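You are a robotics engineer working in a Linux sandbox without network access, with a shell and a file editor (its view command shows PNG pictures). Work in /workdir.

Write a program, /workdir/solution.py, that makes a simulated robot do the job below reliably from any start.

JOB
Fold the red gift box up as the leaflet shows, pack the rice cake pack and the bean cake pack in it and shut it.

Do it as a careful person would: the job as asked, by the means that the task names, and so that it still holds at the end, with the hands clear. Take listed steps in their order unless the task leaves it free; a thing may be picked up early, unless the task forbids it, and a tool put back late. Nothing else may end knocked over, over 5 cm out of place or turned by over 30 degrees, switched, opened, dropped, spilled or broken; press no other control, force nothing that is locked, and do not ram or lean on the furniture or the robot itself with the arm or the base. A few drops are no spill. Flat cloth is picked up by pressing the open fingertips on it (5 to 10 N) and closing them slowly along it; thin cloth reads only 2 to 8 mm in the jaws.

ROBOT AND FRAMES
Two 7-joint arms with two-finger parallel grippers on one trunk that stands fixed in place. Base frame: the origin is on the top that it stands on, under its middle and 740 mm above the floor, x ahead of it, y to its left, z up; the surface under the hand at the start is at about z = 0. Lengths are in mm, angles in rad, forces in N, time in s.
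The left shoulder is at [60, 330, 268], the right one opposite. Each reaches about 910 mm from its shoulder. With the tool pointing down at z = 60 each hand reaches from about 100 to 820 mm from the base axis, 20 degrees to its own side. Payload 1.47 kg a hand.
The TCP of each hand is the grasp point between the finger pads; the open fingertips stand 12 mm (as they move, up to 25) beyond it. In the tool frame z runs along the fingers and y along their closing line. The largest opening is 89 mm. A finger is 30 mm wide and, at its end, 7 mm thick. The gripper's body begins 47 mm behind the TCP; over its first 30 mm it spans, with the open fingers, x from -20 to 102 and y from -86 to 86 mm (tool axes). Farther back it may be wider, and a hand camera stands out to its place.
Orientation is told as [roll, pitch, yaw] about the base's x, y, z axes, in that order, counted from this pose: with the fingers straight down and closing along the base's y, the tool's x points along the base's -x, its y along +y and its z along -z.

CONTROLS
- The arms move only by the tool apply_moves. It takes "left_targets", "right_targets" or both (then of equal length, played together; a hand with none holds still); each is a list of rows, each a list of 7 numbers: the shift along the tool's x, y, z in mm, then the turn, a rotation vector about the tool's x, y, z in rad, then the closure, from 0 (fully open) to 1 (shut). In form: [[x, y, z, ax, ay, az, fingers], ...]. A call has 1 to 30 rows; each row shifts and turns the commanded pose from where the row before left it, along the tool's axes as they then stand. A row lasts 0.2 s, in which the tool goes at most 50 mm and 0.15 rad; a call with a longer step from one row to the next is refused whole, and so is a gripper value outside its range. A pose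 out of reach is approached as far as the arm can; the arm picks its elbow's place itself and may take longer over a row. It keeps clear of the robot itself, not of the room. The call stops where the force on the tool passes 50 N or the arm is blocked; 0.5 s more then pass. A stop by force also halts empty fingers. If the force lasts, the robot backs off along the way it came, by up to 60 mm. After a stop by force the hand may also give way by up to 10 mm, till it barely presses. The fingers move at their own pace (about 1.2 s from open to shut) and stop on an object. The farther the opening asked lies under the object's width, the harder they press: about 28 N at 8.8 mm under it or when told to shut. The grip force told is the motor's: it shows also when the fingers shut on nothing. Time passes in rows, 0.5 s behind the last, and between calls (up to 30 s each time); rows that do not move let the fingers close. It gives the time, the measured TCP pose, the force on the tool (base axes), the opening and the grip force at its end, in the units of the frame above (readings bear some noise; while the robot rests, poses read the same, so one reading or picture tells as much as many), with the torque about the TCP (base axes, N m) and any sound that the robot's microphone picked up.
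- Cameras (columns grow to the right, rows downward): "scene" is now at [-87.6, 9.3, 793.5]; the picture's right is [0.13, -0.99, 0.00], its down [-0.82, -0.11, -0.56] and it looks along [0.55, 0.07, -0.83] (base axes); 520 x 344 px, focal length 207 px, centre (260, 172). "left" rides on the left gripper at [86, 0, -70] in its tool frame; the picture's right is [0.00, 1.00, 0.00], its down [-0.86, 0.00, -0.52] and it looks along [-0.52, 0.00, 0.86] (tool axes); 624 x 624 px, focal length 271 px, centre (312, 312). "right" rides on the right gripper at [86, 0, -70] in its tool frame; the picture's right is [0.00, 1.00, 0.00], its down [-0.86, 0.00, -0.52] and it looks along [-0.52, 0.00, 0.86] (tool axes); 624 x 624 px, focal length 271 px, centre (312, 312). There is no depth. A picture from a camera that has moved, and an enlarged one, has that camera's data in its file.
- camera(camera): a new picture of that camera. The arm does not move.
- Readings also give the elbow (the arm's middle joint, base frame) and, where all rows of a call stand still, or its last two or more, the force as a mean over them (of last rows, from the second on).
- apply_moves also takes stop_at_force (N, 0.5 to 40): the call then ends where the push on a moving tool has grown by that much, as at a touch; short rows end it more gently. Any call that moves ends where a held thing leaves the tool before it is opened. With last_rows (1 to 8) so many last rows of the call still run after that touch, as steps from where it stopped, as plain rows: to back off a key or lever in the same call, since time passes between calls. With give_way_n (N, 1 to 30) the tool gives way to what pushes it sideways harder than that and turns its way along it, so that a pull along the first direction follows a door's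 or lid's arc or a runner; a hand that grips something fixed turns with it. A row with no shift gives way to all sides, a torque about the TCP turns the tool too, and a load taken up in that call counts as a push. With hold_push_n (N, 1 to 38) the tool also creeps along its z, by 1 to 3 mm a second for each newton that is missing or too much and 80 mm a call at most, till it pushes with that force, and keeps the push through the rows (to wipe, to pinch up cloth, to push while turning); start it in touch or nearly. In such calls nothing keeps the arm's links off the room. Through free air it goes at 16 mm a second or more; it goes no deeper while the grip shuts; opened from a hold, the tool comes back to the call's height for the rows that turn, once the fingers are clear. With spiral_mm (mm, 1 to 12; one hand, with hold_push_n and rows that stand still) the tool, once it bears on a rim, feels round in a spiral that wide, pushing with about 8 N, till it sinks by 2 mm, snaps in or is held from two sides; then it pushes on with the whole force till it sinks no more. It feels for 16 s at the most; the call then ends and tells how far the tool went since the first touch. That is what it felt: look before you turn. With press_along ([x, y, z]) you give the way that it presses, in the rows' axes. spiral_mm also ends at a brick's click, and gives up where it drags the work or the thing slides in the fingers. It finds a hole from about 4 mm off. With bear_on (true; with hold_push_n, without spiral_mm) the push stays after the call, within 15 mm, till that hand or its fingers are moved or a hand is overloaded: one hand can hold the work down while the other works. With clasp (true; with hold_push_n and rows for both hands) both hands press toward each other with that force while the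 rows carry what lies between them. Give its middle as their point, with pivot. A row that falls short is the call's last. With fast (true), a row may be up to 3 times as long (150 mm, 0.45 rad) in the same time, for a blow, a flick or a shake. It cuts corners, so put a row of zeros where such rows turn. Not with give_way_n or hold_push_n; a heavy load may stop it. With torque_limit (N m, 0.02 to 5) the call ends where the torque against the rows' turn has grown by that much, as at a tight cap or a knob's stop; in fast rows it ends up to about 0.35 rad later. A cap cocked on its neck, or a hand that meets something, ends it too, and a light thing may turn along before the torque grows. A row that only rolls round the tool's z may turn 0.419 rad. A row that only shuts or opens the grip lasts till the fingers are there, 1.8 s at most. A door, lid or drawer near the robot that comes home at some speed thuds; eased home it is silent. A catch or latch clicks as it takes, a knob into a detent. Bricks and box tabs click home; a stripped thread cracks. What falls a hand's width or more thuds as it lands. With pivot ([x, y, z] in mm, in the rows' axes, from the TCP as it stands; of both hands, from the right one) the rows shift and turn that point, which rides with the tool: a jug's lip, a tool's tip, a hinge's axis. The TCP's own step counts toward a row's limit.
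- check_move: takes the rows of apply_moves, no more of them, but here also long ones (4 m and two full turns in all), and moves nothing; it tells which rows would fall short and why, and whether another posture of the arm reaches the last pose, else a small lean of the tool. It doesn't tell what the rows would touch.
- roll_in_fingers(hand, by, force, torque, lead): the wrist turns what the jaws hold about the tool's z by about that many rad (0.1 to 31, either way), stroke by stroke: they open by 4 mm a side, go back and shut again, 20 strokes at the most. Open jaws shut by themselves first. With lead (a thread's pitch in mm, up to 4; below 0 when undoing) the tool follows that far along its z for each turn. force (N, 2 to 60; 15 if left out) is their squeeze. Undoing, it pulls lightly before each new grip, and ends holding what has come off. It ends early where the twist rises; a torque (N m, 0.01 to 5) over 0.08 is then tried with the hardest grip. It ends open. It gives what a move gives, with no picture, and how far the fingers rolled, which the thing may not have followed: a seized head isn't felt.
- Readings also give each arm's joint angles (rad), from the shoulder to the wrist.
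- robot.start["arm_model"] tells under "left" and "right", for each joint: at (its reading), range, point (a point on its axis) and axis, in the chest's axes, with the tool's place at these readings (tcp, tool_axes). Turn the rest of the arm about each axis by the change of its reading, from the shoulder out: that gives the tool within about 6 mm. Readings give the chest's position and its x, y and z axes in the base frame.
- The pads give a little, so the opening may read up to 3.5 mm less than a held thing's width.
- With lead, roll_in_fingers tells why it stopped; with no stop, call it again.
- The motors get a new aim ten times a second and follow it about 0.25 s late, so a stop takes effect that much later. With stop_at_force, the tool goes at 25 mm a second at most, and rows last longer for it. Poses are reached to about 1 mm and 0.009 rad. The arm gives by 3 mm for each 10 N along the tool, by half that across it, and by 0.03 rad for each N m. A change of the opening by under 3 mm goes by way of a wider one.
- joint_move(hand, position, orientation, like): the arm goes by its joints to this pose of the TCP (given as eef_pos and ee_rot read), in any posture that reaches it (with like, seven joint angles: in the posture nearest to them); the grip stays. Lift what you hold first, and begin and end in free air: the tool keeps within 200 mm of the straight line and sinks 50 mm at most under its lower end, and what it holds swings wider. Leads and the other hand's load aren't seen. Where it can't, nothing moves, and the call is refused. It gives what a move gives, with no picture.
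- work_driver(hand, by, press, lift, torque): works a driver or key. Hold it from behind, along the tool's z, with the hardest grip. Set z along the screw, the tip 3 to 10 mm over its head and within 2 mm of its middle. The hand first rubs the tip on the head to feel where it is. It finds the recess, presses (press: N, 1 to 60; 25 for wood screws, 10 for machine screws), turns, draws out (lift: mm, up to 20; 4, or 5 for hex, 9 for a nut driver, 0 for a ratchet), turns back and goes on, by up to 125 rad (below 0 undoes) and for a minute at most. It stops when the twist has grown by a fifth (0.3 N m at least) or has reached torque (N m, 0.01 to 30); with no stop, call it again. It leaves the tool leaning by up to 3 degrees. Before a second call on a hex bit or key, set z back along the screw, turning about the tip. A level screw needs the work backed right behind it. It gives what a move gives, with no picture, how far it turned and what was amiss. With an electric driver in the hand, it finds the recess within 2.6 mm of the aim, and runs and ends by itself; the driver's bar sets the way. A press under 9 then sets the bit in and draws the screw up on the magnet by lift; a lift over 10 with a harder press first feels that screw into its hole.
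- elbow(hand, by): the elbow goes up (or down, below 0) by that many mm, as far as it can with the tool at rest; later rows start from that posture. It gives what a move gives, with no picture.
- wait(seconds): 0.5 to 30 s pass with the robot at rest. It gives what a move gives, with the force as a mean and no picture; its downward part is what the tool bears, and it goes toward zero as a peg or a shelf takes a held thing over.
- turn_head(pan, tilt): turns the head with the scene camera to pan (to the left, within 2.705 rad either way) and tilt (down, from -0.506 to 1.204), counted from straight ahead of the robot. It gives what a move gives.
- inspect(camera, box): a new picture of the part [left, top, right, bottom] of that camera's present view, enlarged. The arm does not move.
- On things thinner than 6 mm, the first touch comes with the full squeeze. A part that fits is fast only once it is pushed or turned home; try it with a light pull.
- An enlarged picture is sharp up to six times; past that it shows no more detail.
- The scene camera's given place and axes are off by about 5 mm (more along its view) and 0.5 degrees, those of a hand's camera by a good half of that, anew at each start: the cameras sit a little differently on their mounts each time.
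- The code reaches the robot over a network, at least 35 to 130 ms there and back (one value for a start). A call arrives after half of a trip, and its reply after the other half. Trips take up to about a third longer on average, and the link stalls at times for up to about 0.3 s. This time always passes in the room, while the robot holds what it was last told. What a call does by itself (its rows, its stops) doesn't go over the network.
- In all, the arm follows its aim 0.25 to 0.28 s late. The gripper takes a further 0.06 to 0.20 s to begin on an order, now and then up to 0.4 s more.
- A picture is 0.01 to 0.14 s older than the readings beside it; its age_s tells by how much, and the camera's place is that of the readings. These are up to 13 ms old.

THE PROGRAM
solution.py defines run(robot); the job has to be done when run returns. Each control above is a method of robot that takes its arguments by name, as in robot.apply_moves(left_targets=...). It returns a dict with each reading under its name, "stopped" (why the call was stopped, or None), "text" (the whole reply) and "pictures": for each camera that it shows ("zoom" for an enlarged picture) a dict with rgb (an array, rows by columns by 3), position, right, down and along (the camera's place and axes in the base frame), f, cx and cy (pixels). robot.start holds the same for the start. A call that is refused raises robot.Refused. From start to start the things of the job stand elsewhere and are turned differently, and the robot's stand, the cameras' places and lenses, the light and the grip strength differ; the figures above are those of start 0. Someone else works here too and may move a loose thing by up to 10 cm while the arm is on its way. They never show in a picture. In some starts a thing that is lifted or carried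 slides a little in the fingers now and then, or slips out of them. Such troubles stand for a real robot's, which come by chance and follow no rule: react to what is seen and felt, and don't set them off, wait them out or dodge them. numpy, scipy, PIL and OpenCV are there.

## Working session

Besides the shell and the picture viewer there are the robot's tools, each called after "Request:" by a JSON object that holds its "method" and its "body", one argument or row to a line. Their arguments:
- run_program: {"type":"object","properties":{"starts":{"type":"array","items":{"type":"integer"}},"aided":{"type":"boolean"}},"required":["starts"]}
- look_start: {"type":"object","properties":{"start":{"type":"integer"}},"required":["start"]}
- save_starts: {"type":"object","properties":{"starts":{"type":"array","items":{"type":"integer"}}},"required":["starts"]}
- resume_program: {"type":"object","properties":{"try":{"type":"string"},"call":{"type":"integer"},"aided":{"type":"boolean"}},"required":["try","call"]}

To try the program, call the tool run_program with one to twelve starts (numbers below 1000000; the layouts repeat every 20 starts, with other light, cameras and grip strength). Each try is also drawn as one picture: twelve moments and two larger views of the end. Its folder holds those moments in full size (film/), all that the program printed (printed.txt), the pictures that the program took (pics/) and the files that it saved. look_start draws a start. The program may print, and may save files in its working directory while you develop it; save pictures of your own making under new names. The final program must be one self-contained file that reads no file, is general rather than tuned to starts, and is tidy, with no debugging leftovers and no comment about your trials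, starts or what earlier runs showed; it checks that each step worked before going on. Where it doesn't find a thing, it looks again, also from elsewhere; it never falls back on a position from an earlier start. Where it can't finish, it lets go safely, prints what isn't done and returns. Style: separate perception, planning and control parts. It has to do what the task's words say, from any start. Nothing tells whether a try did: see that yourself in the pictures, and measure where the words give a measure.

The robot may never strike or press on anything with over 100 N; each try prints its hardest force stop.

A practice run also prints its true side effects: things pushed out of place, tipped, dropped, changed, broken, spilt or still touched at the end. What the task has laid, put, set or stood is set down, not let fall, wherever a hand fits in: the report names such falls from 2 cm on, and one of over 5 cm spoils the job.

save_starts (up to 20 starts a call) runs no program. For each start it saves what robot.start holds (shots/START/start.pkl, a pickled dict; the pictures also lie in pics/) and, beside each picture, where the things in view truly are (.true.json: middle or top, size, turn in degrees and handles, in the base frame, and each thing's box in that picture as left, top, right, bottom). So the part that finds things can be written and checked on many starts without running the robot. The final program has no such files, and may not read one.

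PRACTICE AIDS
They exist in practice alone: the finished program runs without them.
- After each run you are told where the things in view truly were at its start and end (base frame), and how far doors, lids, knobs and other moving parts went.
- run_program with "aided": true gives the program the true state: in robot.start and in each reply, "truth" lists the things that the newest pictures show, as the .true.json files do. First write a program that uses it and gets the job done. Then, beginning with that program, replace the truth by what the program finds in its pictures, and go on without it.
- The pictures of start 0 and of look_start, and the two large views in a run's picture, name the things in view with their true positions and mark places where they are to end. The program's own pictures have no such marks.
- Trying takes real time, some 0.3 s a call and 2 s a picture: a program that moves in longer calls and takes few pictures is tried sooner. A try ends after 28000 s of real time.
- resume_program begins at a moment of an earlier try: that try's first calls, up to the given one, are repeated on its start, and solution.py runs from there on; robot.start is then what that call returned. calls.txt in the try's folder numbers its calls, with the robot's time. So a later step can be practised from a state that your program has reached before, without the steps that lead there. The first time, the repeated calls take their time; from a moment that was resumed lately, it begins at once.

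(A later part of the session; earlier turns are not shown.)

View /workdir/v/m.png

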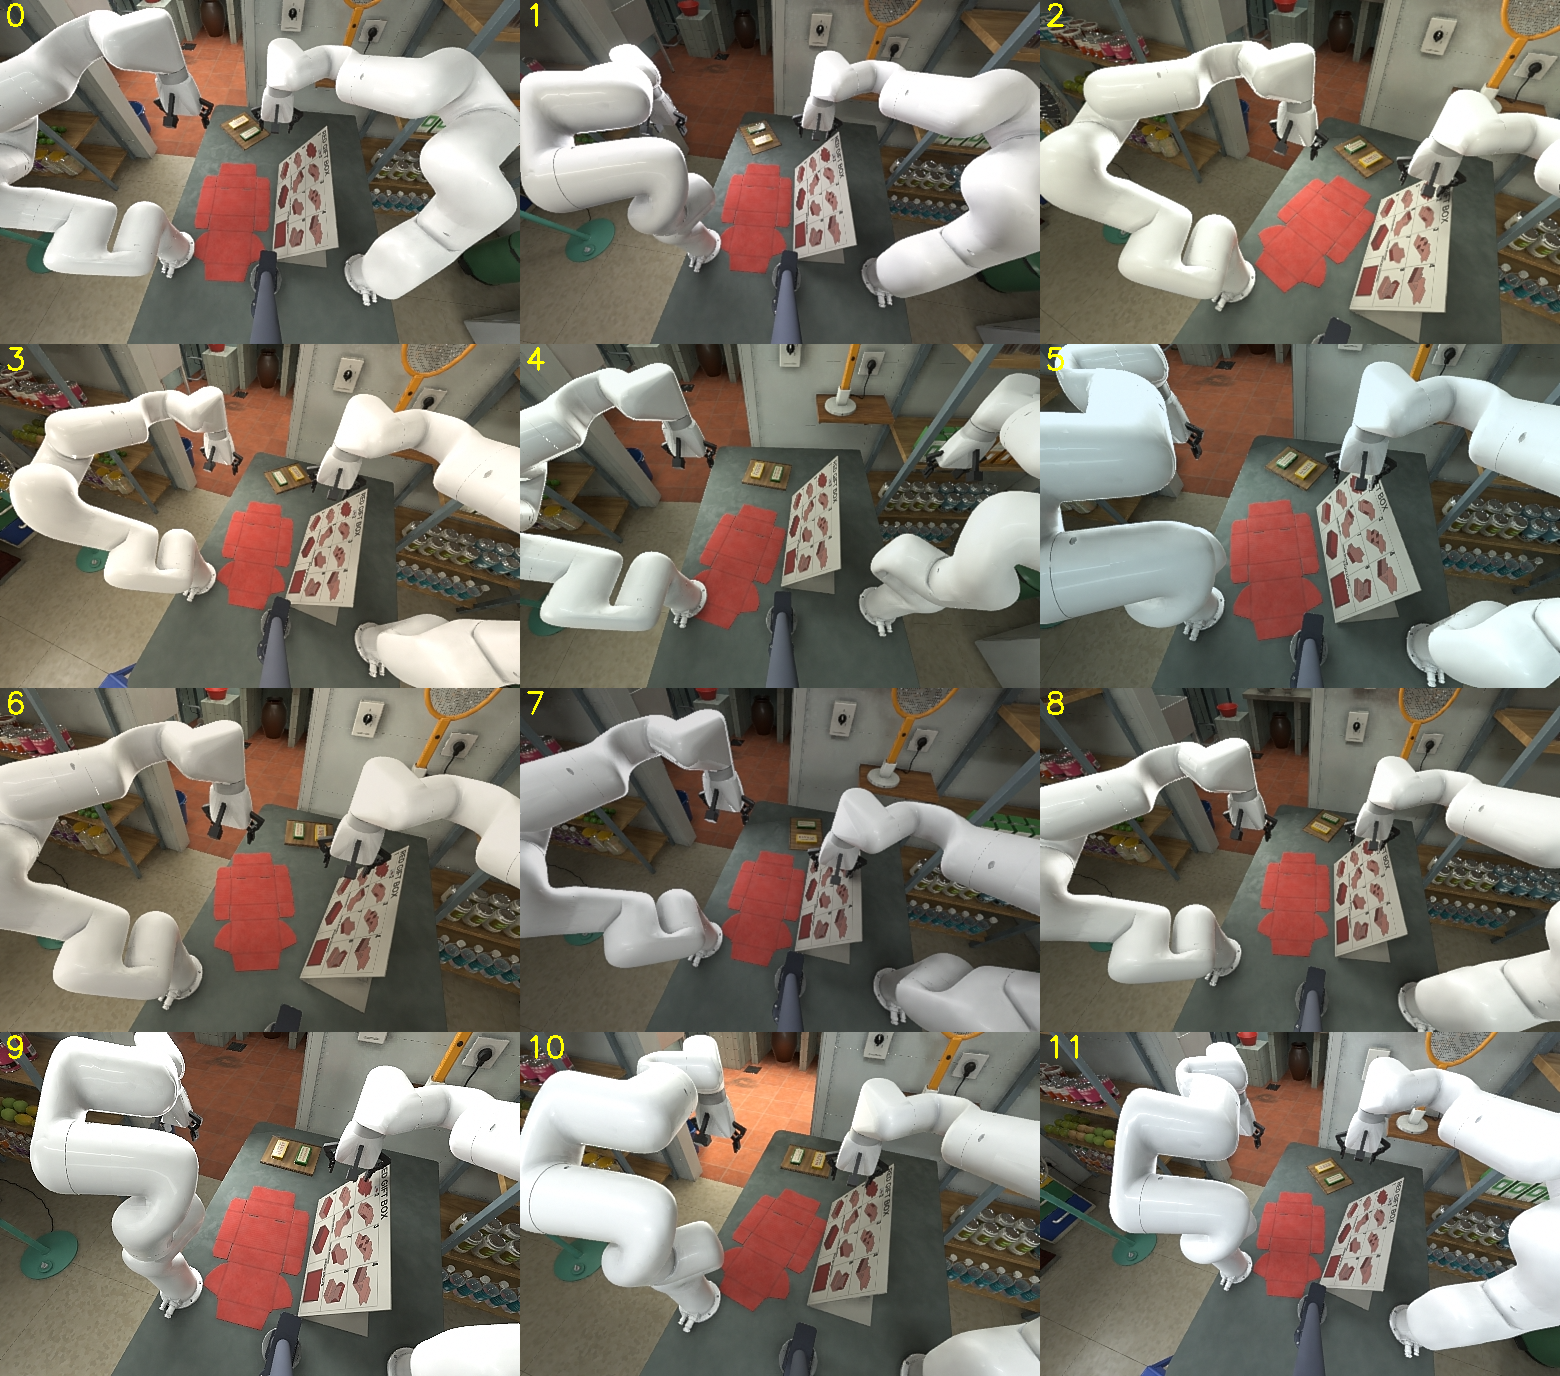

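```bash
cd /workdir; cat > solution.py <<'E'
import numpy as np, json
from scipy.spatial.transform import Rotation as Rot
R0=np.diag([-1.,1,-1])
def pose(r,h):
    return np.array(r[h+'_eef_pos']), Rot.from_euler('xyz',r[h+'_ee_rot']).as_matrix()@R0
def go(robot,r,h,p,R,g=0):
    p0,Q=pose(r,h)
    rv=Rot.from_matrix(Q.T@R).as_rotvec()
    n=int(max(np.linalg.norm(p-p0)/45,np.linalg.norm(rv)/.14))+1
    rows=[]
    for i in range(n):
        rows.append(list(Q.T@(p-p0)/n)+list(rv/n)+[g]); Q=Q@Rot.from_rotvec(rv/n).as_matrix()
    return robot.apply_moves(**{h+'_targets':rows})
def run(robot):
    r=robot.start
    print(json.dumps(r.get('truth')))
    r=go(robot,r,'right',np.array([462,19,400.]),R0)
    print(r['text'], r['pictures'].keys())
    r=go(robot,r,'right',np.array([400,-400,400.]),R0)
    robot.inspect(camera='scene',box=[180,150,290,290])
    R=Rot.from_euler('z',-90,degrees=True).as_matrix()@Rot.from_euler('y',-25,degrees=True).as_matrix()@R0
    r=go(robot,r,'left',np.array([275,100,270.]),R)
    print(r['text'])
    robot.camera(camera='left')
    for b in [[100,50,330,280],[300,50,530,280],[60,250,330,520],[300,250,570,520]]:
        r=robot.inspect(camera='left',box=b)
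    print({k:(v.shape if k=='rgb' else v) for k,v in r['pictures']['zoom'].items()})
    print(r.keys())
E
```

```text
(no output)
```

Request:
{"method": "run_program", "body": {
  "starts": [0],
  "aided": true
}}

```text
start 0: the program ran to its end; ended at 8 s after 9 calls; force stops 0; side effects: none; picture: runs/002_start0/film.png
truly, at the start (base frame, mm): red gift box middle [276.0, 161.0, 2.0], turned 95.0 degrees; rice cake pack middle [721.0, 221.0, 17.0], turned 136.0 degrees; red gift box inside top [275.0, 161.0, 3.0], turned 95.0 degrees; bean cake pack middle [652.0, 149.0, 17.0], turned 136.0 degrees; red gift box left front ear middle [376.0, 52.0, 2.0], turned to -0.0 degrees (shut 90.0, open 0.0); leaflet middle [275.0, -108.0, 133.0], turned -179.0 degrees; red gift box inner wall middle [438.0, 174.0, 2.0], turned to -0.0 degrees (shut 90.0, open 0.0); red gift box wall top middle [405.0, 171.0, 2.0], turned to -0.0 degrees (shut 90.0, open 0.0); red gift box front wall middle [371.0, 169.0, 2.0], turned to -0.0 degrees (shut 90.0, open 0.0); red gift box left side middle [286.0, 44.0, 2.0], turned to -0.0 degrees (shut 90.0, open 0.0); red gift box right front ear middle [357.0, 285.0, 2.0], turned to -0.0 degrees (shut 90.0, open 0.0); red gift box right side middle [267.0, 278.0, 2.0], turned to -0.0 degrees (shut 90.0, open 0.0); red gift box left back ear middle [196.0, 37.0, 2.0], turned to 0.0 degrees (shut 90.0, open 0.0); bamboo board middle [687.0, 185.0, 6.0], turned 136.0 degrees; red gift box right back ear middle [177.0, 270.0, 2.0], turned to 0.0 degrees (shut 90.0, open 0.0); red gift box back wall middle [182.0, 153.0, 2.0], turned to -0.0 degrees (shut 90.0, open 0.0)
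truly, at the end (base frame, mm): red gift box middle [276.0, 161.0, 2.0], turned 95.0 degrees; rice cake pack middle [721.0, 221.0, 17.0], turned 136.0 degrees; red gift box inside top [275.0, 161.0, 3.0], turned 95.0 degrees; bean cake pack middle [652.0, 149.0, 17.0], turned 136.0 degrees; leaflet middle [275.0, -108.0, 133.0], turned -179.0 degrees; red gift box left side middle [286.0, 44.0, 2.0], turned to -0.0 degrees (shut 90.0, open 0.0); red gift box left back ear middle [196.0, 37.0, 2.0], turned to 0.0 degrees (shut 90.0, open 0.0); red gift box back wall middle [182.0, 153.0, 2.0], turned to -0.0 degrees (shut 90.0, open 0.0); red gift box left front ear middle [376.0, 52.0, 2.0], turned to -0.0 degrees (shut 90.0, open 0.0); red gift box front wall middle [371.0, 169.0, 2.0], turned to -0.0 degrees (shut 90.0, open 0.0); red gift box wall top middle [405.0, 171.0, 2.0], turned to -0.0 degrees (shut 90.0, open 0.0); red gift box right side middle [267.0, 278.0, 2.0], turned to -0.0 degrees (shut 90.0, open 0.0); red gift box inner wall middle [438.0, 174.0, 2.0], turned to -0.0 degrees (shut 90.0, open 0.0); red gift box left lid wing middle [98.0, 42.0, 2.0], turned to 0.0 degrees (shut 90.0, open 0.0); red gift box lid middle [93.0, 146.0, 2.0], turned to -0.0 degrees (shut 90.0, open 0.0); red gift box right back ear middle [177.0, 270.0, 2.0], turned to 0.0 degrees (shut 90.0, open 0.0)
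truly, parts that move: red gift box left front ear turns from 90 (shut) to 0 (open) degrees: -0 at the start, -0 to -0 on the way, -0 at the end; red gift box inner wall turns from 90 (shut) to 0 (open) degrees: -0 at the start, -0 to -0 on the way, -0 at the end; red gift box wall top turns from 90 (shut) to 0 (open) degrees: -0 at the start, -0 to -0 on the way, -0 at the end; red gift box front wall turns from 90 (shut) to 0 (open) degrees: -0 at the start, -0 to -0 on the way, -0 at the end; red gift box left side turns from 90 (shut) to 0 (open) degrees: -0 at the start, -0 to -0 on the way, -0 at the end; red gift box right front ear turns from 90 (shut) to 0 (open) degrees: -0 at the start, -0 to -0 on the way, -0 at the end; red gift box right side turns from 90 (shut) to 0 (open) degrees: -0 at the start, -0 to -0 on the way, -0 at the end; red gift box left back ear turns from 90 (shut) to 0 (open) degrees: 0 at the start, 0 to 0 on the way, 0 at the end
0.0]}, {"name": "bamboo board", "centre": [687.0, 185.0, 6.0], "size": [170.0, 220.0, 12.0], "yaw": 136.0, "tilt": 0, "foot_top_z": [0.0, 12.0]}, {"name": "red gift box right back ear", "centre": [177.0, 270.0, 2.0], "handles": [[155.0, 264.0, 2.0]], "moves": "turns", "axis": [-0.08, 1.0, 0.0], "pivot": [206.0, 273.0, 2.0], "now": 0.0, "shut_open": [90.0, 0.0]}, {"name": "red gift box back wall", "centre": [182.0, 153.0, 2.0], "moves": "turns", "axis": [-0.08, 1.0, 0.0], "pivot": [212.0, 156.0, 2.0], "now": -0.0, "shut_open": [90.0, 0.0]}]
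time: 1.6
left_eef_pos: [368.2, 281.0, 342.4]
left_ee_rot: [0.0, 0.0, 0.002]
left_contact_force: [0.2, 0.8, 0.2]
left_wrist_torque: [-0.02, -0.02, 0.03]
left_opening: 88.8
left_grasp_force: 0.1
left_joint angles: [1.403, -0.937, -0.735, 2.18, -0.578, 1.723, -2.327]
left_elbow: [59.7, 545.3, 471.9]
right_eef_pos: [462.3, 19.4, 397.8]
right_ee_rot: [0.0, 0.0, 0.002]
right_contact_force: [0.5, -0.6, 0.3]
right_wrist_torque: [0.04, 0.01, 0.02]
right_opening: 89.0
right_grasp_force: 0.0
right_joint angles: [0.567, 0.248, 0.187, 1.246, -0.045, 1.653, -2.4]
right_elbow: [159.6, -255.0, 543.2]
right joints allow a turn about the tool's z of: [5.585, -0.698]
chest position: [0.1, -0.1, 268.1]
chest axes: [[1.0, 0.0, 0.0], [0.0, 1.0, 0.0], [0.0, 0.0, 1.0]]
head pan, tilt: [0.127, 0.977] dict_keys([])
time: 7.3
left_eef_pos: [275.3, 99.3, 270.0]
left_ee_rot: [0.0, -0.434, -1.571]
left_contact_force: [-0.3, -0.2, -0.4]
left_wrist_torque: [-0.01, 0.0, 0.0]
left_opening: 88.8
left_grasp_force: 0.1
left_joint angles: [2.112, -1.688, -0.833, 2.592, -1.004, 1.602, -3.058]
left_elbow: [243.8, 561.4, 269.8]
right_eef_pos: [399.4, -399.1, 401.7]
right_ee_rot: [0.0, 0.0, 0.002]
right_contact_force: [-1.1, 0.5, 0.6]
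right_wrist_torque: [0.0, 0.01, 0.0]
right_opening: 89.0
right_grasp_force: 0.0
right_joint angles: [0.595, -0.515, -0.552, 1.932, -0.264, 1.656, -3.061]
right_elbow: [-14.0, -410.8, 542.1]
left joints allow a turn about the tool's z of: [0.175, -6.283]
chest position: [0.1, -0.1, 268.1]
chest axes: [[1.0, 0.0, 0.0], [0.0, 1.0, 0.0], [0.0, 0.0, 1.0]]
head pan, tilt: [0.127, 0.977]
{'position': array([275.2, 206.2, 296.8]), 'right': array([ 1.0e+00, -2.7e-03,  3.0e-04]), 'down': array([-0.0017, -0.5572,  0.8303]), 'along': array([-0.0021, -0.8303, -0.5572]), 'f': 626.8, 'cx': 27.7, 'cy': 143.3, 'age_s': 0.022, 'rgb': (624, 624, 3)}
dict_keys(['stopped', 'text', '2.31 times; it has an f, cx and cy of its own', 'truth', 'pictures'])
```

```bash
cd /workdir; ls -R runs/002_start0; cat runs/002_start0/calls.txt | cut -c1-200; cat > mont.py <<'E'
import sys,cv2,numpy as np
# mont.py out cols width files...
out,cols,w=sys.argv[1],int(sys.argv[2]),int(sys.argv[3])
ims=[]
for f in sys.argv[4:]:
    im=cv2.imread(f); s=w/max(im.shape[:2]); im=cv2.resize(im,None,fx=s,fy=s,interpolation=cv2.INTER_AREA if s<1 else cv2.INTER_CUBIC)
    cv2.putText(im,f.split('/')[-1][:-4],(3,14),0,.45,(0,255,255),1); ims.append(im)
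H=max(i.shape[0] for i in ims); W=max(i.shape[1] for i in ims)
ims=[np.pad(i,((0,H-i.shape[0]),(0,W-i.shape[1]),(0,0))) for i in ims]
while len(ims)%cols: ims.append(np.zeros_like(ims[0]))
cv2.imwrite(out,np.vstack([np.hstack(ims[i:i+cols]) for i in range(0,len(ims),cols)]))
E
python3 mont.py v/m.png 3 600 runs/002_start0/pics/00[1-9]*.png
```

```text
runs/002_start0:
calls.txt
film
film.png
pics
printed.txt
solution.py

runs/002_start0/film:
00_0s.png
01_0s.png
02_0s.png
03_7s.png
04_7s.png
05_7s.png
06_7s.png
07_7s.png
08_7s.png
09_8s.png
10_8s.png
11_8s.png

runs/002_start0/pics:
000_left.json
000_left.png
000_right.json
000_right.png
000_scene.json
000_scene.png
003_zoom.json
003_zoom.png
006_left.json
006_left.png
007_zoom.json
007_zoom.png
008_zoom.json
008_zoom.png
009_zoom.json
009_zoom.png
010_zoom.json
010_zoom.png
1 1.6 s apply_moves
2 4.2 s apply_moves
3 4.2 s inspect
4 7.3 s apply_moves
5 7.4 s camera
6 7.5 s inspect
7 7.6 s inspect
8 7.7 s inspect
9 7.8 s inspect
```

View /workdir/v/m.png

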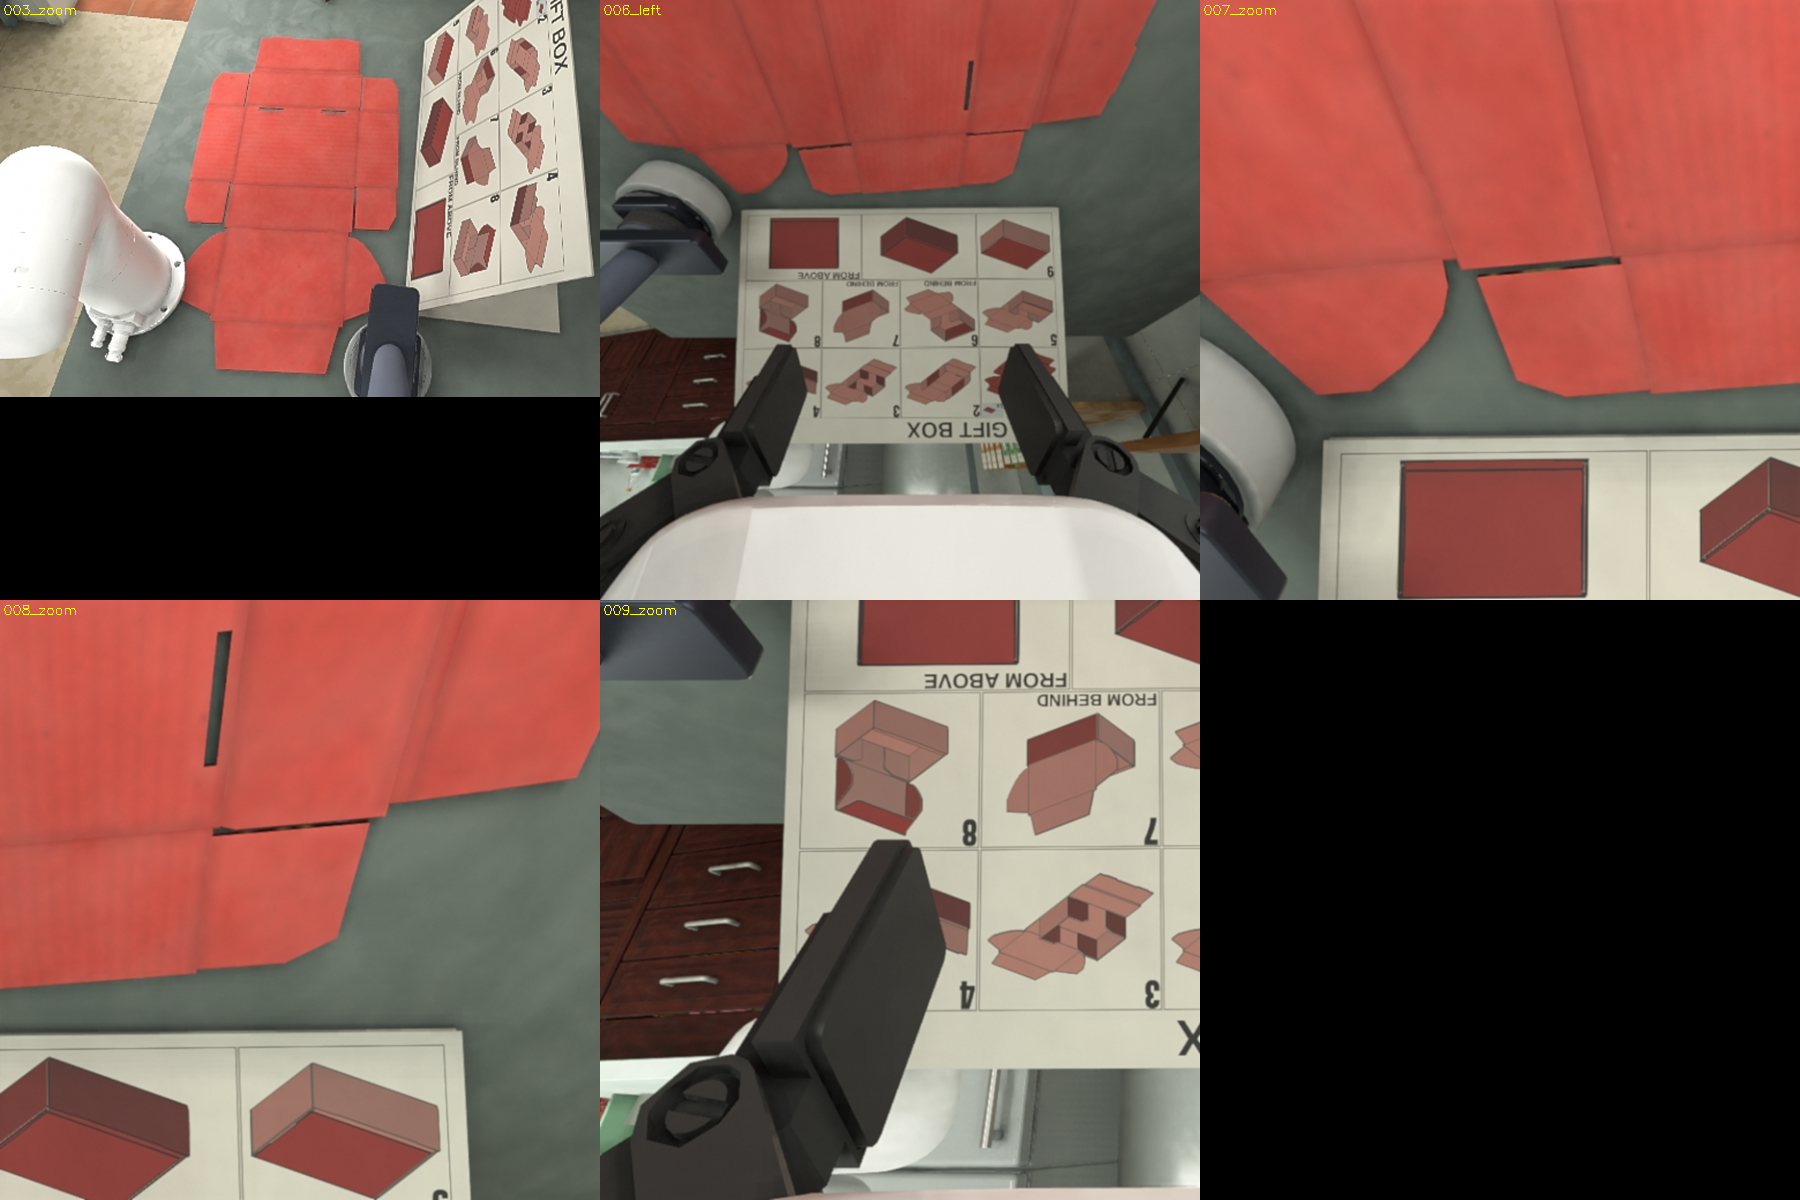

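View /workdir/runs/002_start0/film.png

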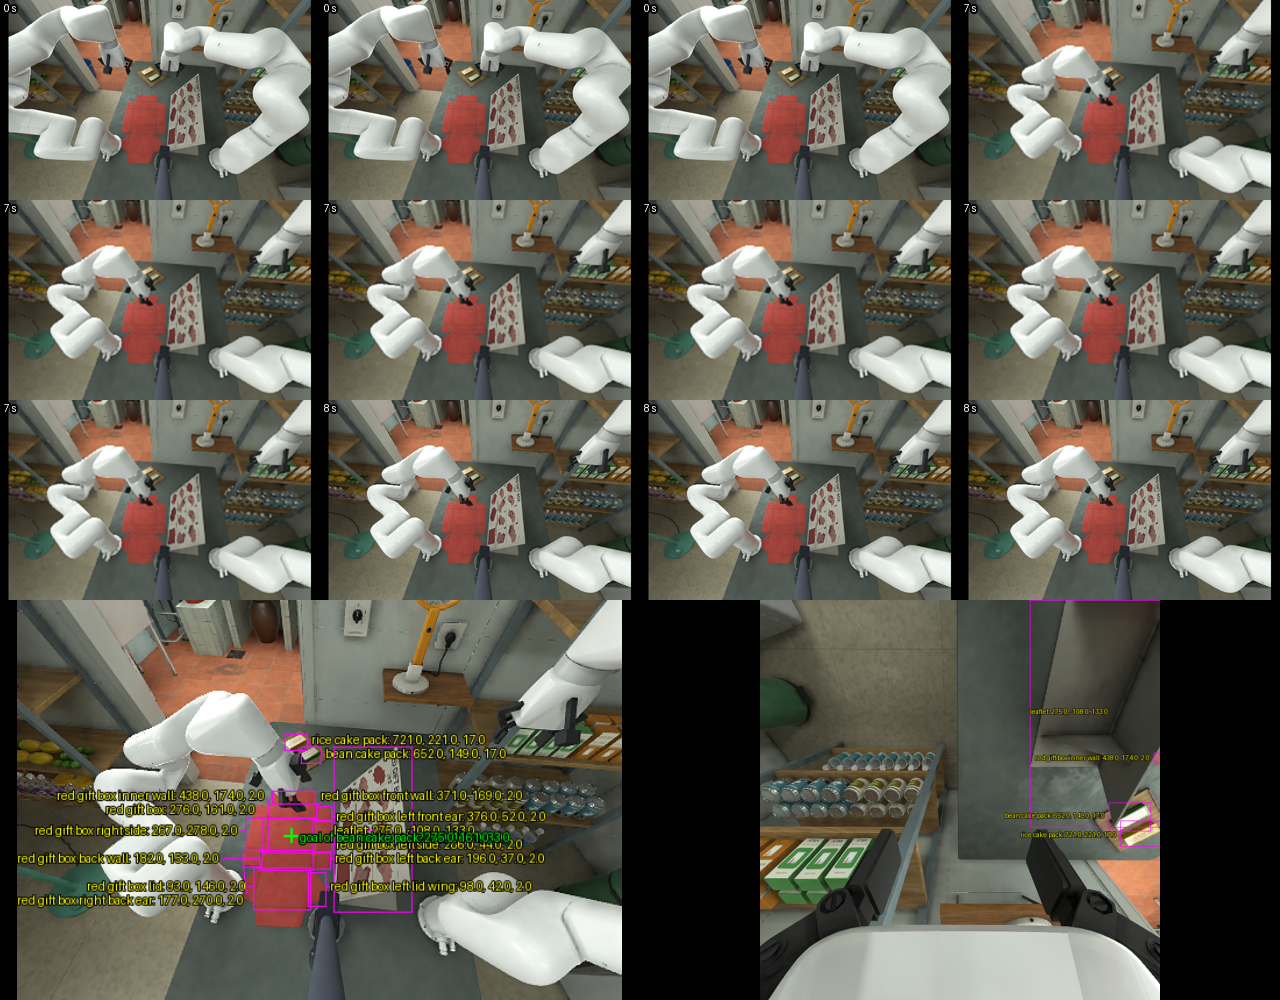

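```bash
cd /workdir; python3 - <<'E'
s=open('solution.py').read()
i=s.index('def run(')
s=s[:i]+'''
import cv2,pickle
def proj(c,P):
    d=np.array(P)-c['position']; z=d@c['along']
    return np.stack([c['cx']+c['f']*(d@c['right'])/z, c['cy']+c['f']*(d@c['down'])/z],-1)
def run(robot):
    r=robot.start
    r=go(robot,r,'right',np.array([462,19,400.]),R0)
    r=go(robot,r,'right',np.array([400,-400,400.]),R0)
    R=Rot.from_euler('z',-90,degrees=True).as_matrix()@Rot.from_euler('y',-55,degrees=True).as_matrix()@R0
    r=go(robot,r,'left',np.array([300,20,290.]),R)
    print(r['text'])
    c=robot.camera(camera='left')['pictures']['left']
    out=[]
    for y in [0,120,240]:
      for x in [60,210,360]:
        out.append(robot.inspect(camera='left',box=[x,y,x+160,y+160])['pictures']['zoom'])
    pickle.dump(out,open('leaf.pkl','wb'))
'''
open('solution.py','w').write(s)
E
```

```text
(no output)
```

Request:
{"method": "run_program", "body": {
  "starts": [0],
  "aided": true
}}

```text
start 0: the program ran to its end; ended at 8 s after 13 calls; force stops 0; side effects: none; picture: runs/003_start0/film.png
truly, at the start (base frame, mm): red gift box middle [276.0, 161.0, 2.0], turned 95.0 degrees; rice cake pack middle [721.0, 221.0, 17.0], turned 136.0 degrees; red gift box inside top [275.0, 161.0, 3.0], turned 95.0 degrees; bean cake pack middle [652.0, 149.0, 17.0], turned 136.0 degrees; red gift box left front ear middle [376.0, 52.0, 2.0], turned to -0.0 degrees (shut 90.0, open 0.0); leaflet middle [275.0, -108.0, 133.0], turned -179.0 degrees; red gift box inner wall middle [438.0, 174.0, 2.0], turned to -0.0 degrees (shut 90.0, open 0.0); red gift box wall top middle [405.0, 171.0, 2.0], turned to -0.0 degrees (shut 90.0, open 0.0); red gift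 box front wall middle [371.0, 169.0, 2.0], turned to -0.0 degrees (shut 90.0, open 0.0); red gift box left side middle [286.0, 44.0, 2.0], turned to -0.0 degrees (shut 90.0, open 0.0); red gift box right front ear middle [357.0, 285.0, 2.0], turned to -0.0 degrees (shut 90.0, open 0.0); red gift box right side middle [267.0, 278.0, 2.0], turned to -0.0 degrees (shut 90.0, open 0.0); red gift box left back ear middle [196.0, 37.0, 2.0], turned to 0.0 degrees (shut 90.0, open 0.0); bamboo board middle [687.0, 185.0, 6.0], turned 136.0 degrees; red gift box right back ear middle [177.0, 270.0, 2.0], turned to 0.0 degrees (shut 90.0, open 0.0); red gift box back wall middle [182.0, 153.0, 2.0], turned to -0.0 degrees (shut 90.0, open 0.0)
truly, at the end (base frame, mm): red gift box middle [276.0, 161.0, 2.0], turned 95.0 degrees; rice cake pack middle [721.0, 221.0, 17.0], turned 136.0 degrees; red gift box inside top [275.0, 161.0, 3.0], turned 95.0 degrees; bean cake pack middle [652.0, 149.0, 17.0], turned 136.0 degrees; leaflet middle [275.0, -108.0, 133.0], turned -179.0 degrees; red gift box left side middle [286.0, 44.0, 2.0], turned to -0.0 degrees (shut 90.0, open 0.0); red gift box left front ear middle [376.0, 52.0, 2.0], turned to -0.0 degrees (shut 90.0, open 0.0); red gift box left back ear middle [196.0, 37.0, 2.0], turned to 0.0 degrees (shut 90.0, open 0.0); red gift box front wall middle [371.0, 169.0, 2.0], turned to -0.0 degrees (shut 90.0, open 0.0); red gift box back wall middle [182.0, 153.0, 2.0], turned to -0.0 degrees (shut 90.0, open 0.0); red gift box wall top middle [405.0, 171.0, 2.0], turned to -0.0 degrees (shut 90.0, open 0.0); red gift box inner wall middle [438.0, 174.0, 2.0], turned to -0.0 degrees (shut 90.0, open 0.0); red gift box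 left lid wing middle [98.0, 42.0, 2.0], turned to 0.0 degrees (shut 90.0, open 0.0); red gift box lid middle [93.0, 146.0, 2.0], turned to -0.0 degrees (shut 90.0, open 0.0); red gift box right side middle [267.0, 278.0, 2.0], turned to -0.0 degrees (shut 90.0, open 0.0); red gift box right front ear middle [357.0, 285.0, 2.0], turned to -0.0 degrees (shut 90.0, open 0.0)
truly, parts that move: red gift box left front ear turns from 90 (shut) to 0 (open) degrees: -0 at the start, -0 to -0 on the way, -0 at the end; red gift box inner wall turns from 90 (shut) to 0 (open) degrees: -0 at the start, -0 to -0 on the way, -0 at the end; red gift box wall top turns from 90 (shut) to 0 (open) degrees: -0 at the start, -0 to -0 on the way, -0 at the end; red gift box front wall turns from 90 (shut) to 0 (open) degrees: -0 at the start, -0 to -0 on the way, -0 at the end; red gift box left side turns from 90 (shut) to 0 (open) degrees: -0 at the start, -0 to -0 on the way, -0 at the end; red gift box right front ear turns from 90 (shut) to 0 (open) degrees: -0 at the start, -0 to -0 on the way, -0 at the end; red gift box right side turns from 90 (shut) to 0 (open) degrees: -0 at the start, -0 to -0 on the way, -0 at the end; red gift box left back ear turns from 90 (shut) to 0 (open) degrees: 0 at the start, 0 to 0 on the way, 0 at the end
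time: 7.4
left_eef_pos: [301.2, 22.9, 291.3]
left_ee_rot: [-0.028, -0.948, -1.523]
left_contact_force: [-0.4, -0.4, -0.5]
left_wrist_torque: [-0.01, 0.0, 0.01]
left_opening: 88.8
left_grasp_force: 0.1
left_joint angles: [2.112, -2.023, -1.087, 2.691, -1.393, 1.236, -3.067]
left_elbow: [239.8, 539.4, 162.8]
left hand out of reach, approached as far as the arm can: row 13 (row 13: joint 2, 7 at its end (1 is at the shoulder); short by 5.0 mm and 0.035 rad)
right_eef_pos: [399.3, -399.4, 401.7]
right_ee_rot: [0.0, 0.0, 0.0]
right_contact_force: [-1.0, 0.4, 0.6]
right_wrist_torque: [0.01, 0.02, 0.0]
right_opening: 89.0
right_grasp_force: 0.0
right_joint angles: [0.595, -0.517, -0.553, 1.932, -0.264, 1.656, -3.061]
right_elbow: [-14.0, -410.8, 542.1]
left joints allow a turn about the tool's z of: [0.0, -6.283]
chest position: [0.1, -0.1, 268.1]
chest axes: [[1.0, -0.0001, 0.0], [0.0001, 1.0, 0.0], [0.0, 0.0, 1.0]]
head pan, tilt: [0.127, 0.977]
```

```bash
cd /workdir; ls runs/003_start0 runs/003_start0/pics| head -40; python3 - <<'E'
import pickle,numpy as np,cv2
cs=pickle.load(open('runs/003_start0/leaf.pkl','rb'))
def proj(c,P):
    d=np.array(P)-c['position']; z=d@c['along']
    return np.stack([c['cx']+c['f']*(d@c['right'])/z, c['cy']+c['f']*(d@c['down'])/z],-1)
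top=np.array([275,-108-15,265.]); bot=np.array([273,-108+96,0.])
v=(bot-top); v/=np.linalg.norm(v); u=np.array([-1,-.017,0])
s=3.6
U,V=np.meshgrid(np.arange(-220,220,1/s),np.arange(-15,310,1/s))
P=top+U[...,None]*u+V[...,None]*v
out=np.zeros(P.shape,np.uint8)
for c in cs:
    p=proj(c,P).astype(np.float32)
    m=(p>1).all(-1)&(p<622).all(-1)
    out[m]=cv2.remap(c['rgb'],p[...,0],p[...,1],cv2.INTER_LINEAR)[m]
cv2.imwrite('v/leaf.png',out[:,:,::-1])
E
```

```text
runs/003_start0:
calls.txt
film
film.png
leaf.pkl
pics
printed.txt
solution.py

runs/003_start0/pics:
000_left.json
000_left.png
000_right.json
000_right.png
000_scene.json
000_scene.png
005_left.json
005_left.png
006_zoom.json
006_zoom.png
007_zoom.json
007_zoom.png
008_zoom.json
008_zoom.png
009_zoom.json
009_zoom.png
010_zoom.json
010_zoom.png
011_zoom.json
011_zoom.png
012_zoom.json
012_zoom.png
013_zoom.json
013_zoom.png
014_zoom.json
014_zoom.png
```

View /workdir/v/leaf.png

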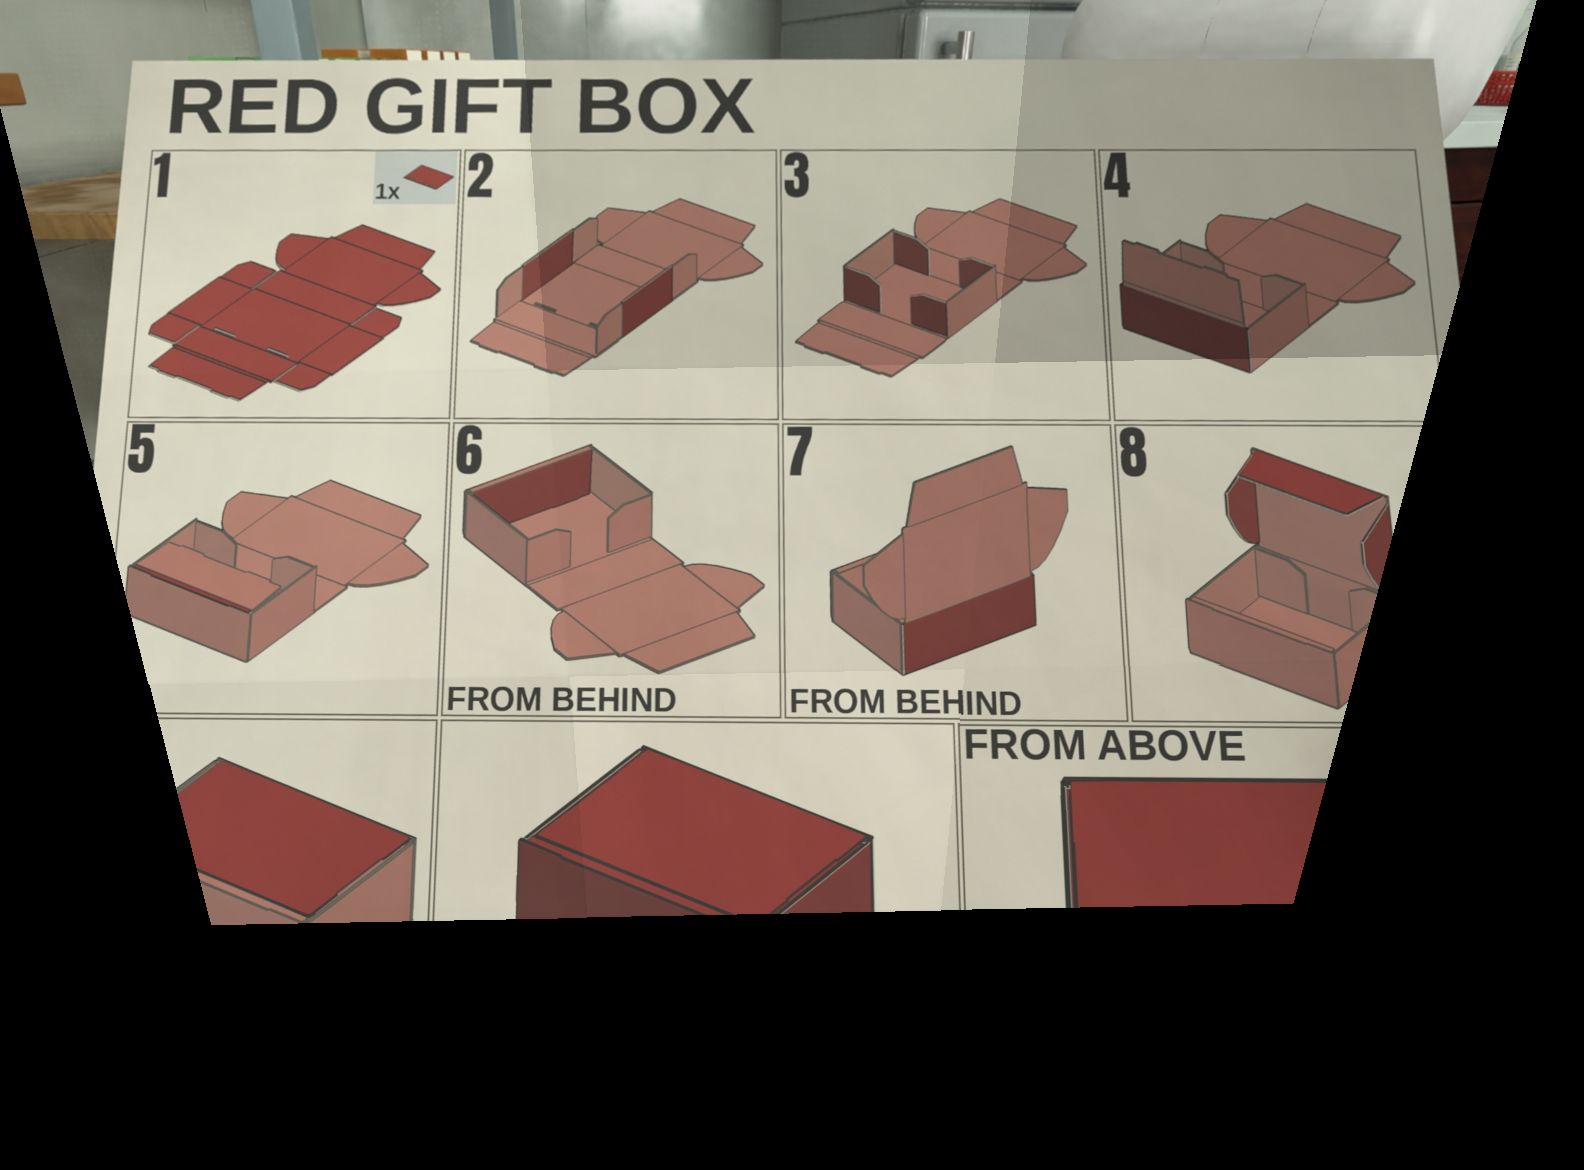

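```bash
cd /workdir; mkdir -p src exp
cat > exp/base.py <<'E'
import numpy as np, json, pickle, cv2
from scipy.spatial.transform import Rotation as Rot
R0=np.diag([-1.,1,-1])
def rot(ax,deg):
    if isinstance(ax,str): ax=np.eye(3)['xyz'.index(ax)]
    ax=np.array(ax,float)
    return Rot.from_rotvec(ax/np.linalg.norm(ax)*np.radians(deg)).as_matrix()
def V(*a): return np.array(a,float)
def pose(r,h):
    return np.array(r[h+'_eef_pos']), Rot.from_euler('xyz',r[h+'_ee_rot']).as_matrix()@R0
def proj(c,P):
    d=np.array(P)-c['position']; z=d@c['along']
    return np.stack([c['cx']+c['f']*(d@c['right'])/z, c['cy']+c['f']*(d@c['down'])/z],-1)
class Ctl:
    def __init__(s,robot):
        s.robot=robot; s.r=robot.start
        if 'left_eef_pos' not in s.r: s.r=robot.wait(seconds=.5)
        s.cmd={h:pose(s.r,h) for h in('left','right')}
        s.g={h:float(np.clip(1-s.r[h+'_opening']/89,0,1)) for h in s.cmd}
        for h in s.g:
            if s.g[h]>.94: s.g[h]=1
    def sync(s,h): s.cmd[h]=pose(s.r,h)
    def path(s,paths,step=45,turn=.14,**kw):
        "paths: hand -> list of (p,R,g)"
        N=len(next(iter(paths.values()))); rows={h:[] for h in paths}
        for k in range(N):
            n=1
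            for h in paths:
                p,R,g=paths[h][k]; p0,Q=s.cmd[h]
                n=max(n,int(np.ceil(max(np.linalg.norm(p-p0)/step,Rot.from_matrix(Q.T@R).magnitude()/turn))))
            for h in paths:
                p,R,g=paths[h][k]; p0,Q=s.cmd[h]; rv=Rot.from_matrix(Q.T@R).as_rotvec()
                if g is not None: s.g[h]=g
                for i in range(n):
                    rows[h].append([float(x) for x in list(Q.T@(p-p0)/n)+list(rv/n)+[s.g[h]]]); Q=Q@Rot.from_rotvec(rv/n).as_matrix()
                s.cmd[h]=(np.array(p,float),R)
        M=len(next(iter(rows.values())))
        for i in range(0,M,30):
            s.r=s.robot.apply_moves(**{h+'_targets':rows[h][i:i+30] for h in rows},**kw)
            s.extra()
            if s.r['stopped']:
                for h in paths: s.sync(h)
                break
        return s.r
    def extra(s):
        for l in s.r['text'].split('\n'):
            if not l.startswith(('time','left_','right_','chest','head','left joints','right joints')): print('  !',l[:200])
    def go(s,h,p,R=None,g=None,**kw):
        return s.path({h:[(np.array(p,float),s.cmd[h][1] if R is None else R,g)]},**kw)
    def grip(s,h,g): return s.go(h,s.cmd[h][0],None,g)
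    def jm(s,h,p,R,like=None):
        kw={} if like is None else dict(like=[float(x) for x in like])
        s.r=s.robot.joint_move(hand=h,position=[float(x) for x in p],orientation=[float(x) for x in Rot.from_matrix(R@R0).as_euler('xyz')],**kw)
        s.extra(); s.cmd[h]=(np.array(p,float),R)
    def wait(s,t=.5): s.r=s.robot.wait(seconds=t); s.extra(); return s.r
    def F(s,h): return np.array(s.r[h+'_contact_force'])
    def pic(s,c):
        r=s.robot.camera(camera=c); s.tr=r.get('truth'); return r['pictures'][c]
    def zoom(s,c,box):
        r=s.robot.inspect(camera=c,box=[int(b) for b in box]); s.tr=r.get('truth'); return r['pictures']['zoom']
E
cat > exp/e1.py <<'E'
def run(robot):
    c=Ctl(robot); out={}
    c.go('right',[462,19,400.]); c.go('right',[500,-250,420.])
    c.go('left',[420,161,300],rot('y',25)@R0); c.wait(1)
    out['b1']=[c.zoom('left',[x,y,x+200,y+200]) for x in(130,300) for y in (0,160)]
    c.go('left',[480,170,170],rot('y',25)@R0); c.wait(1)
    out['b2']=[c.zoom('left',[x,y,x+250,y+250]) for x in(80,300) for y in (0,150)]
    c.go('left',[240,150,230],rot('y',35)@R0); c.wait(1)
    out['b3']=[c.zoom('left',[x,y,x+250,y+250]) for x in(80,300) for y in (0,150)]
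    print([ (t['name'][13:],t['centre'],t.get('pivot')) for t in c.tr if 'lid' in t['name']])
    # gripper views
    c.go('left',[450,250,400],R0)
    c.go('right',[520,-60,440.],rot('z',90)@rot('y',-59)@R0)
    g=[]
    for yaw,gg in [(0,1),(-90,1),(-90,.5),(-90,0),(90,0)]:
        c.go('left',[520,200,350],rot('z',yaw)@R0,gg); c.grip('left',gg); c.wait(1)
        g.append((pose(c.r,'left'),c.r['left_opening'],c.zoom('right',[192,140,432,380]),c.pic('right')))
        print(c.r['left_joint angles'])
    out['g']=g
    pickle.dump(out,open('o.pkl','wb'))
E
cat exp/base.py exp/e1.py > solution.py
```

```text
(no output)
```

Request:
{"method": "run_program", "body": {
  "starts": [0],
  "aided": true
}}

```text
start 0: the program ran to its end; ended at 46 s after 47 calls; force stops 0; side effects: none; picture: runs/004_start0/film.png
truly, at the start (base frame, mm): red gift box middle [276.0, 161.0, 2.0], turned 95.0 degrees; rice cake pack middle [721.0, 221.0, 17.0], turned 136.0 degrees; red gift box inside top [275.0, 161.0, 3.0], turned 95.0 degrees; bean cake pack middle [652.0, 149.0, 17.0], turned 136.0 degrees; red gift box left front ear middle [376.0, 52.0, 2.0], turned to -0.0 degrees (shut 90.0, open 0.0); leaflet middle [275.0, -108.0, 133.0], turned -179.0 degrees; red gift box inner wall middle [438.0, 174.0, 2.0], turned to -0.0 degrees (shut 90.0, open 0.0); red gift box wall top middle [405.0, 171.0, 2.0], turned to -0.0 degrees (shut 90.0, open 0.0); red gift box front wall middle [371.0, 169.0, 2.0], turned to -0.0 degrees (shut 90.0, open 0.0); red gift box left side middle [286.0, 44.0, 2.0], turned to -0.0 degrees (shut 90.0, open 0.0); red gift box right front ear middle [357.0, 285.0, 2.0], turned to -0.0 degrees (shut 90.0,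 open 0.0); red gift box right side middle [267.0, 278.0, 2.0], turned to -0.0 degrees (shut 90.0, open 0.0); red gift box left back ear middle [196.0, 37.0, 2.0], turned to 0.0 degrees (shut 90.0, open 0.0); bamboo board middle [687.0, 185.0, 6.0], turned 136.0 degrees; red gift box right back ear middle [177.0, 270.0, 2.0], turned to 0.0 degrees (shut 90.0, open 0.0); red gift box back wall middle [182.0, 153.0, 2.0], turned to -0.0 degrees (shut 90.0, open 0.0)
truly, at the end (base frame, mm): red gift box middle [276.0, 161.0, 2.0], turned 95.0 degrees; rice cake pack middle [721.0, 221.0, 17.0], turned 136.0 degrees; red gift box inside top [275.0, 161.0, 3.0], turned 95.0 degrees; bean cake pack middle [652.0, 149.0, 17.0], turned 136.0 degrees; red gift box inner wall middle [438.0, 174.0, 2.0], turned to -0.0 degrees (shut 90.0, open 0.0); mosquito racket middle [840.0, -230.0, 509.0], turned -90.0 degrees; red gift box wall top middle [405.0, 171.0, 2.0], turned to -0.0 degrees (shut 90.0, open 0.0); red gift box front wall middle [371.0, 169.0, 2.0], turned to -0.0 degrees (shut 90.0, open 0.0); bamboo board middle [687.0, 185.0, 6.0], turned 136.0 degrees; racket charging dock middle [840.0, -230.0, 301.0], turned -90.0 degrees; red gift box right front ear middle [357.0, 285.0, 2.0], turned to -0.0 degrees (shut 90.0, open 0.0); red gift box left front ear middle [376.0, 52.0, 2.0], turned to -0.0 degrees (shut 90.0, open 0.0); leaflet middle [275.0, -108.0, 133.0], turned -179.0 degrees; red gift box right side middle [267.0, 278.0, 2.0], turned to -0.0 degrees (shut 90.0, open 0.0); red gift box left side middle [286.0, 44.0, 2.0], turned to -0.0 degrees (shut 90.0, open 0.0)
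truly, parts that move: red gift box left front ear turns from 90 (shut) to 0 (open) degrees: -0 at the start, -0 to -0 on the way, -0 at the end; red gift box inner wall turns from 90 (shut) to 0 (open) degrees: -0 at the start, -0 to -0 on the way, -0 at the end; red gift box wall top turns from 90 (shut) to 0 (open) degrees: -0 at the start, -0 to -0 on the way, -0 at the end; red gift box front wall turns from 90 (shut) to 0 (open) degrees: -0 at the start, -0 to -0 on the way, -0 at the end; red gift box left side turns from 90 (shut) to 0 (open) degrees: -0 at the start, -0 to -0 on the way, -0 at the end; red gift box right front ear turns from 90 (shut) to 0 (open) degrees: -0 at the start, -0 to -0 on the way, -0 at the end; red gift box right side turns from 90 (shut) to 0 (open) degrees: -0 at the start, -0 to -0 on the way, -0 at the end; red gift box left back ear turns from 90 (shut) to 0 (open) degrees: 0 at the start, 0 to 0 on the way, 0 at the end
[('lid', [93.0, 146.0, 2.0], [152.0, 151.0, 2.0]), ('left lid wing', [98.0, 42.0, 2.0], [99.0, 64.0, 2.0])]
  ! right hand out of reach, approached as far as the arm can: row 11 (row 11: joint 7 at its end (1 is at the shoulder); short by 9.0 mm and 0.087 rad)
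[2.032, -0.499, -1.401, 1.667, -0.494, 1.562, -2.489]
  ! left hand out of reach, approached as far as the arm can: row 9 (row 9: joint 7 at its end (1 is at the shoulder); short by 1.0 mm and 0.105 rad)
[2.717, -1.541, -0.632, 1.55, -1.539, 2.512, -3.065]
[2.717, -1.541, -0.632, 1.552, -1.539, 2.512, -3.065]
[2.717, -1.541, -0.632, 1.552, -1.539, 2.512, -3.065]
[2.681, -1.518, -0.672, 1.56, -1.503, 2.471, 0.079]
```

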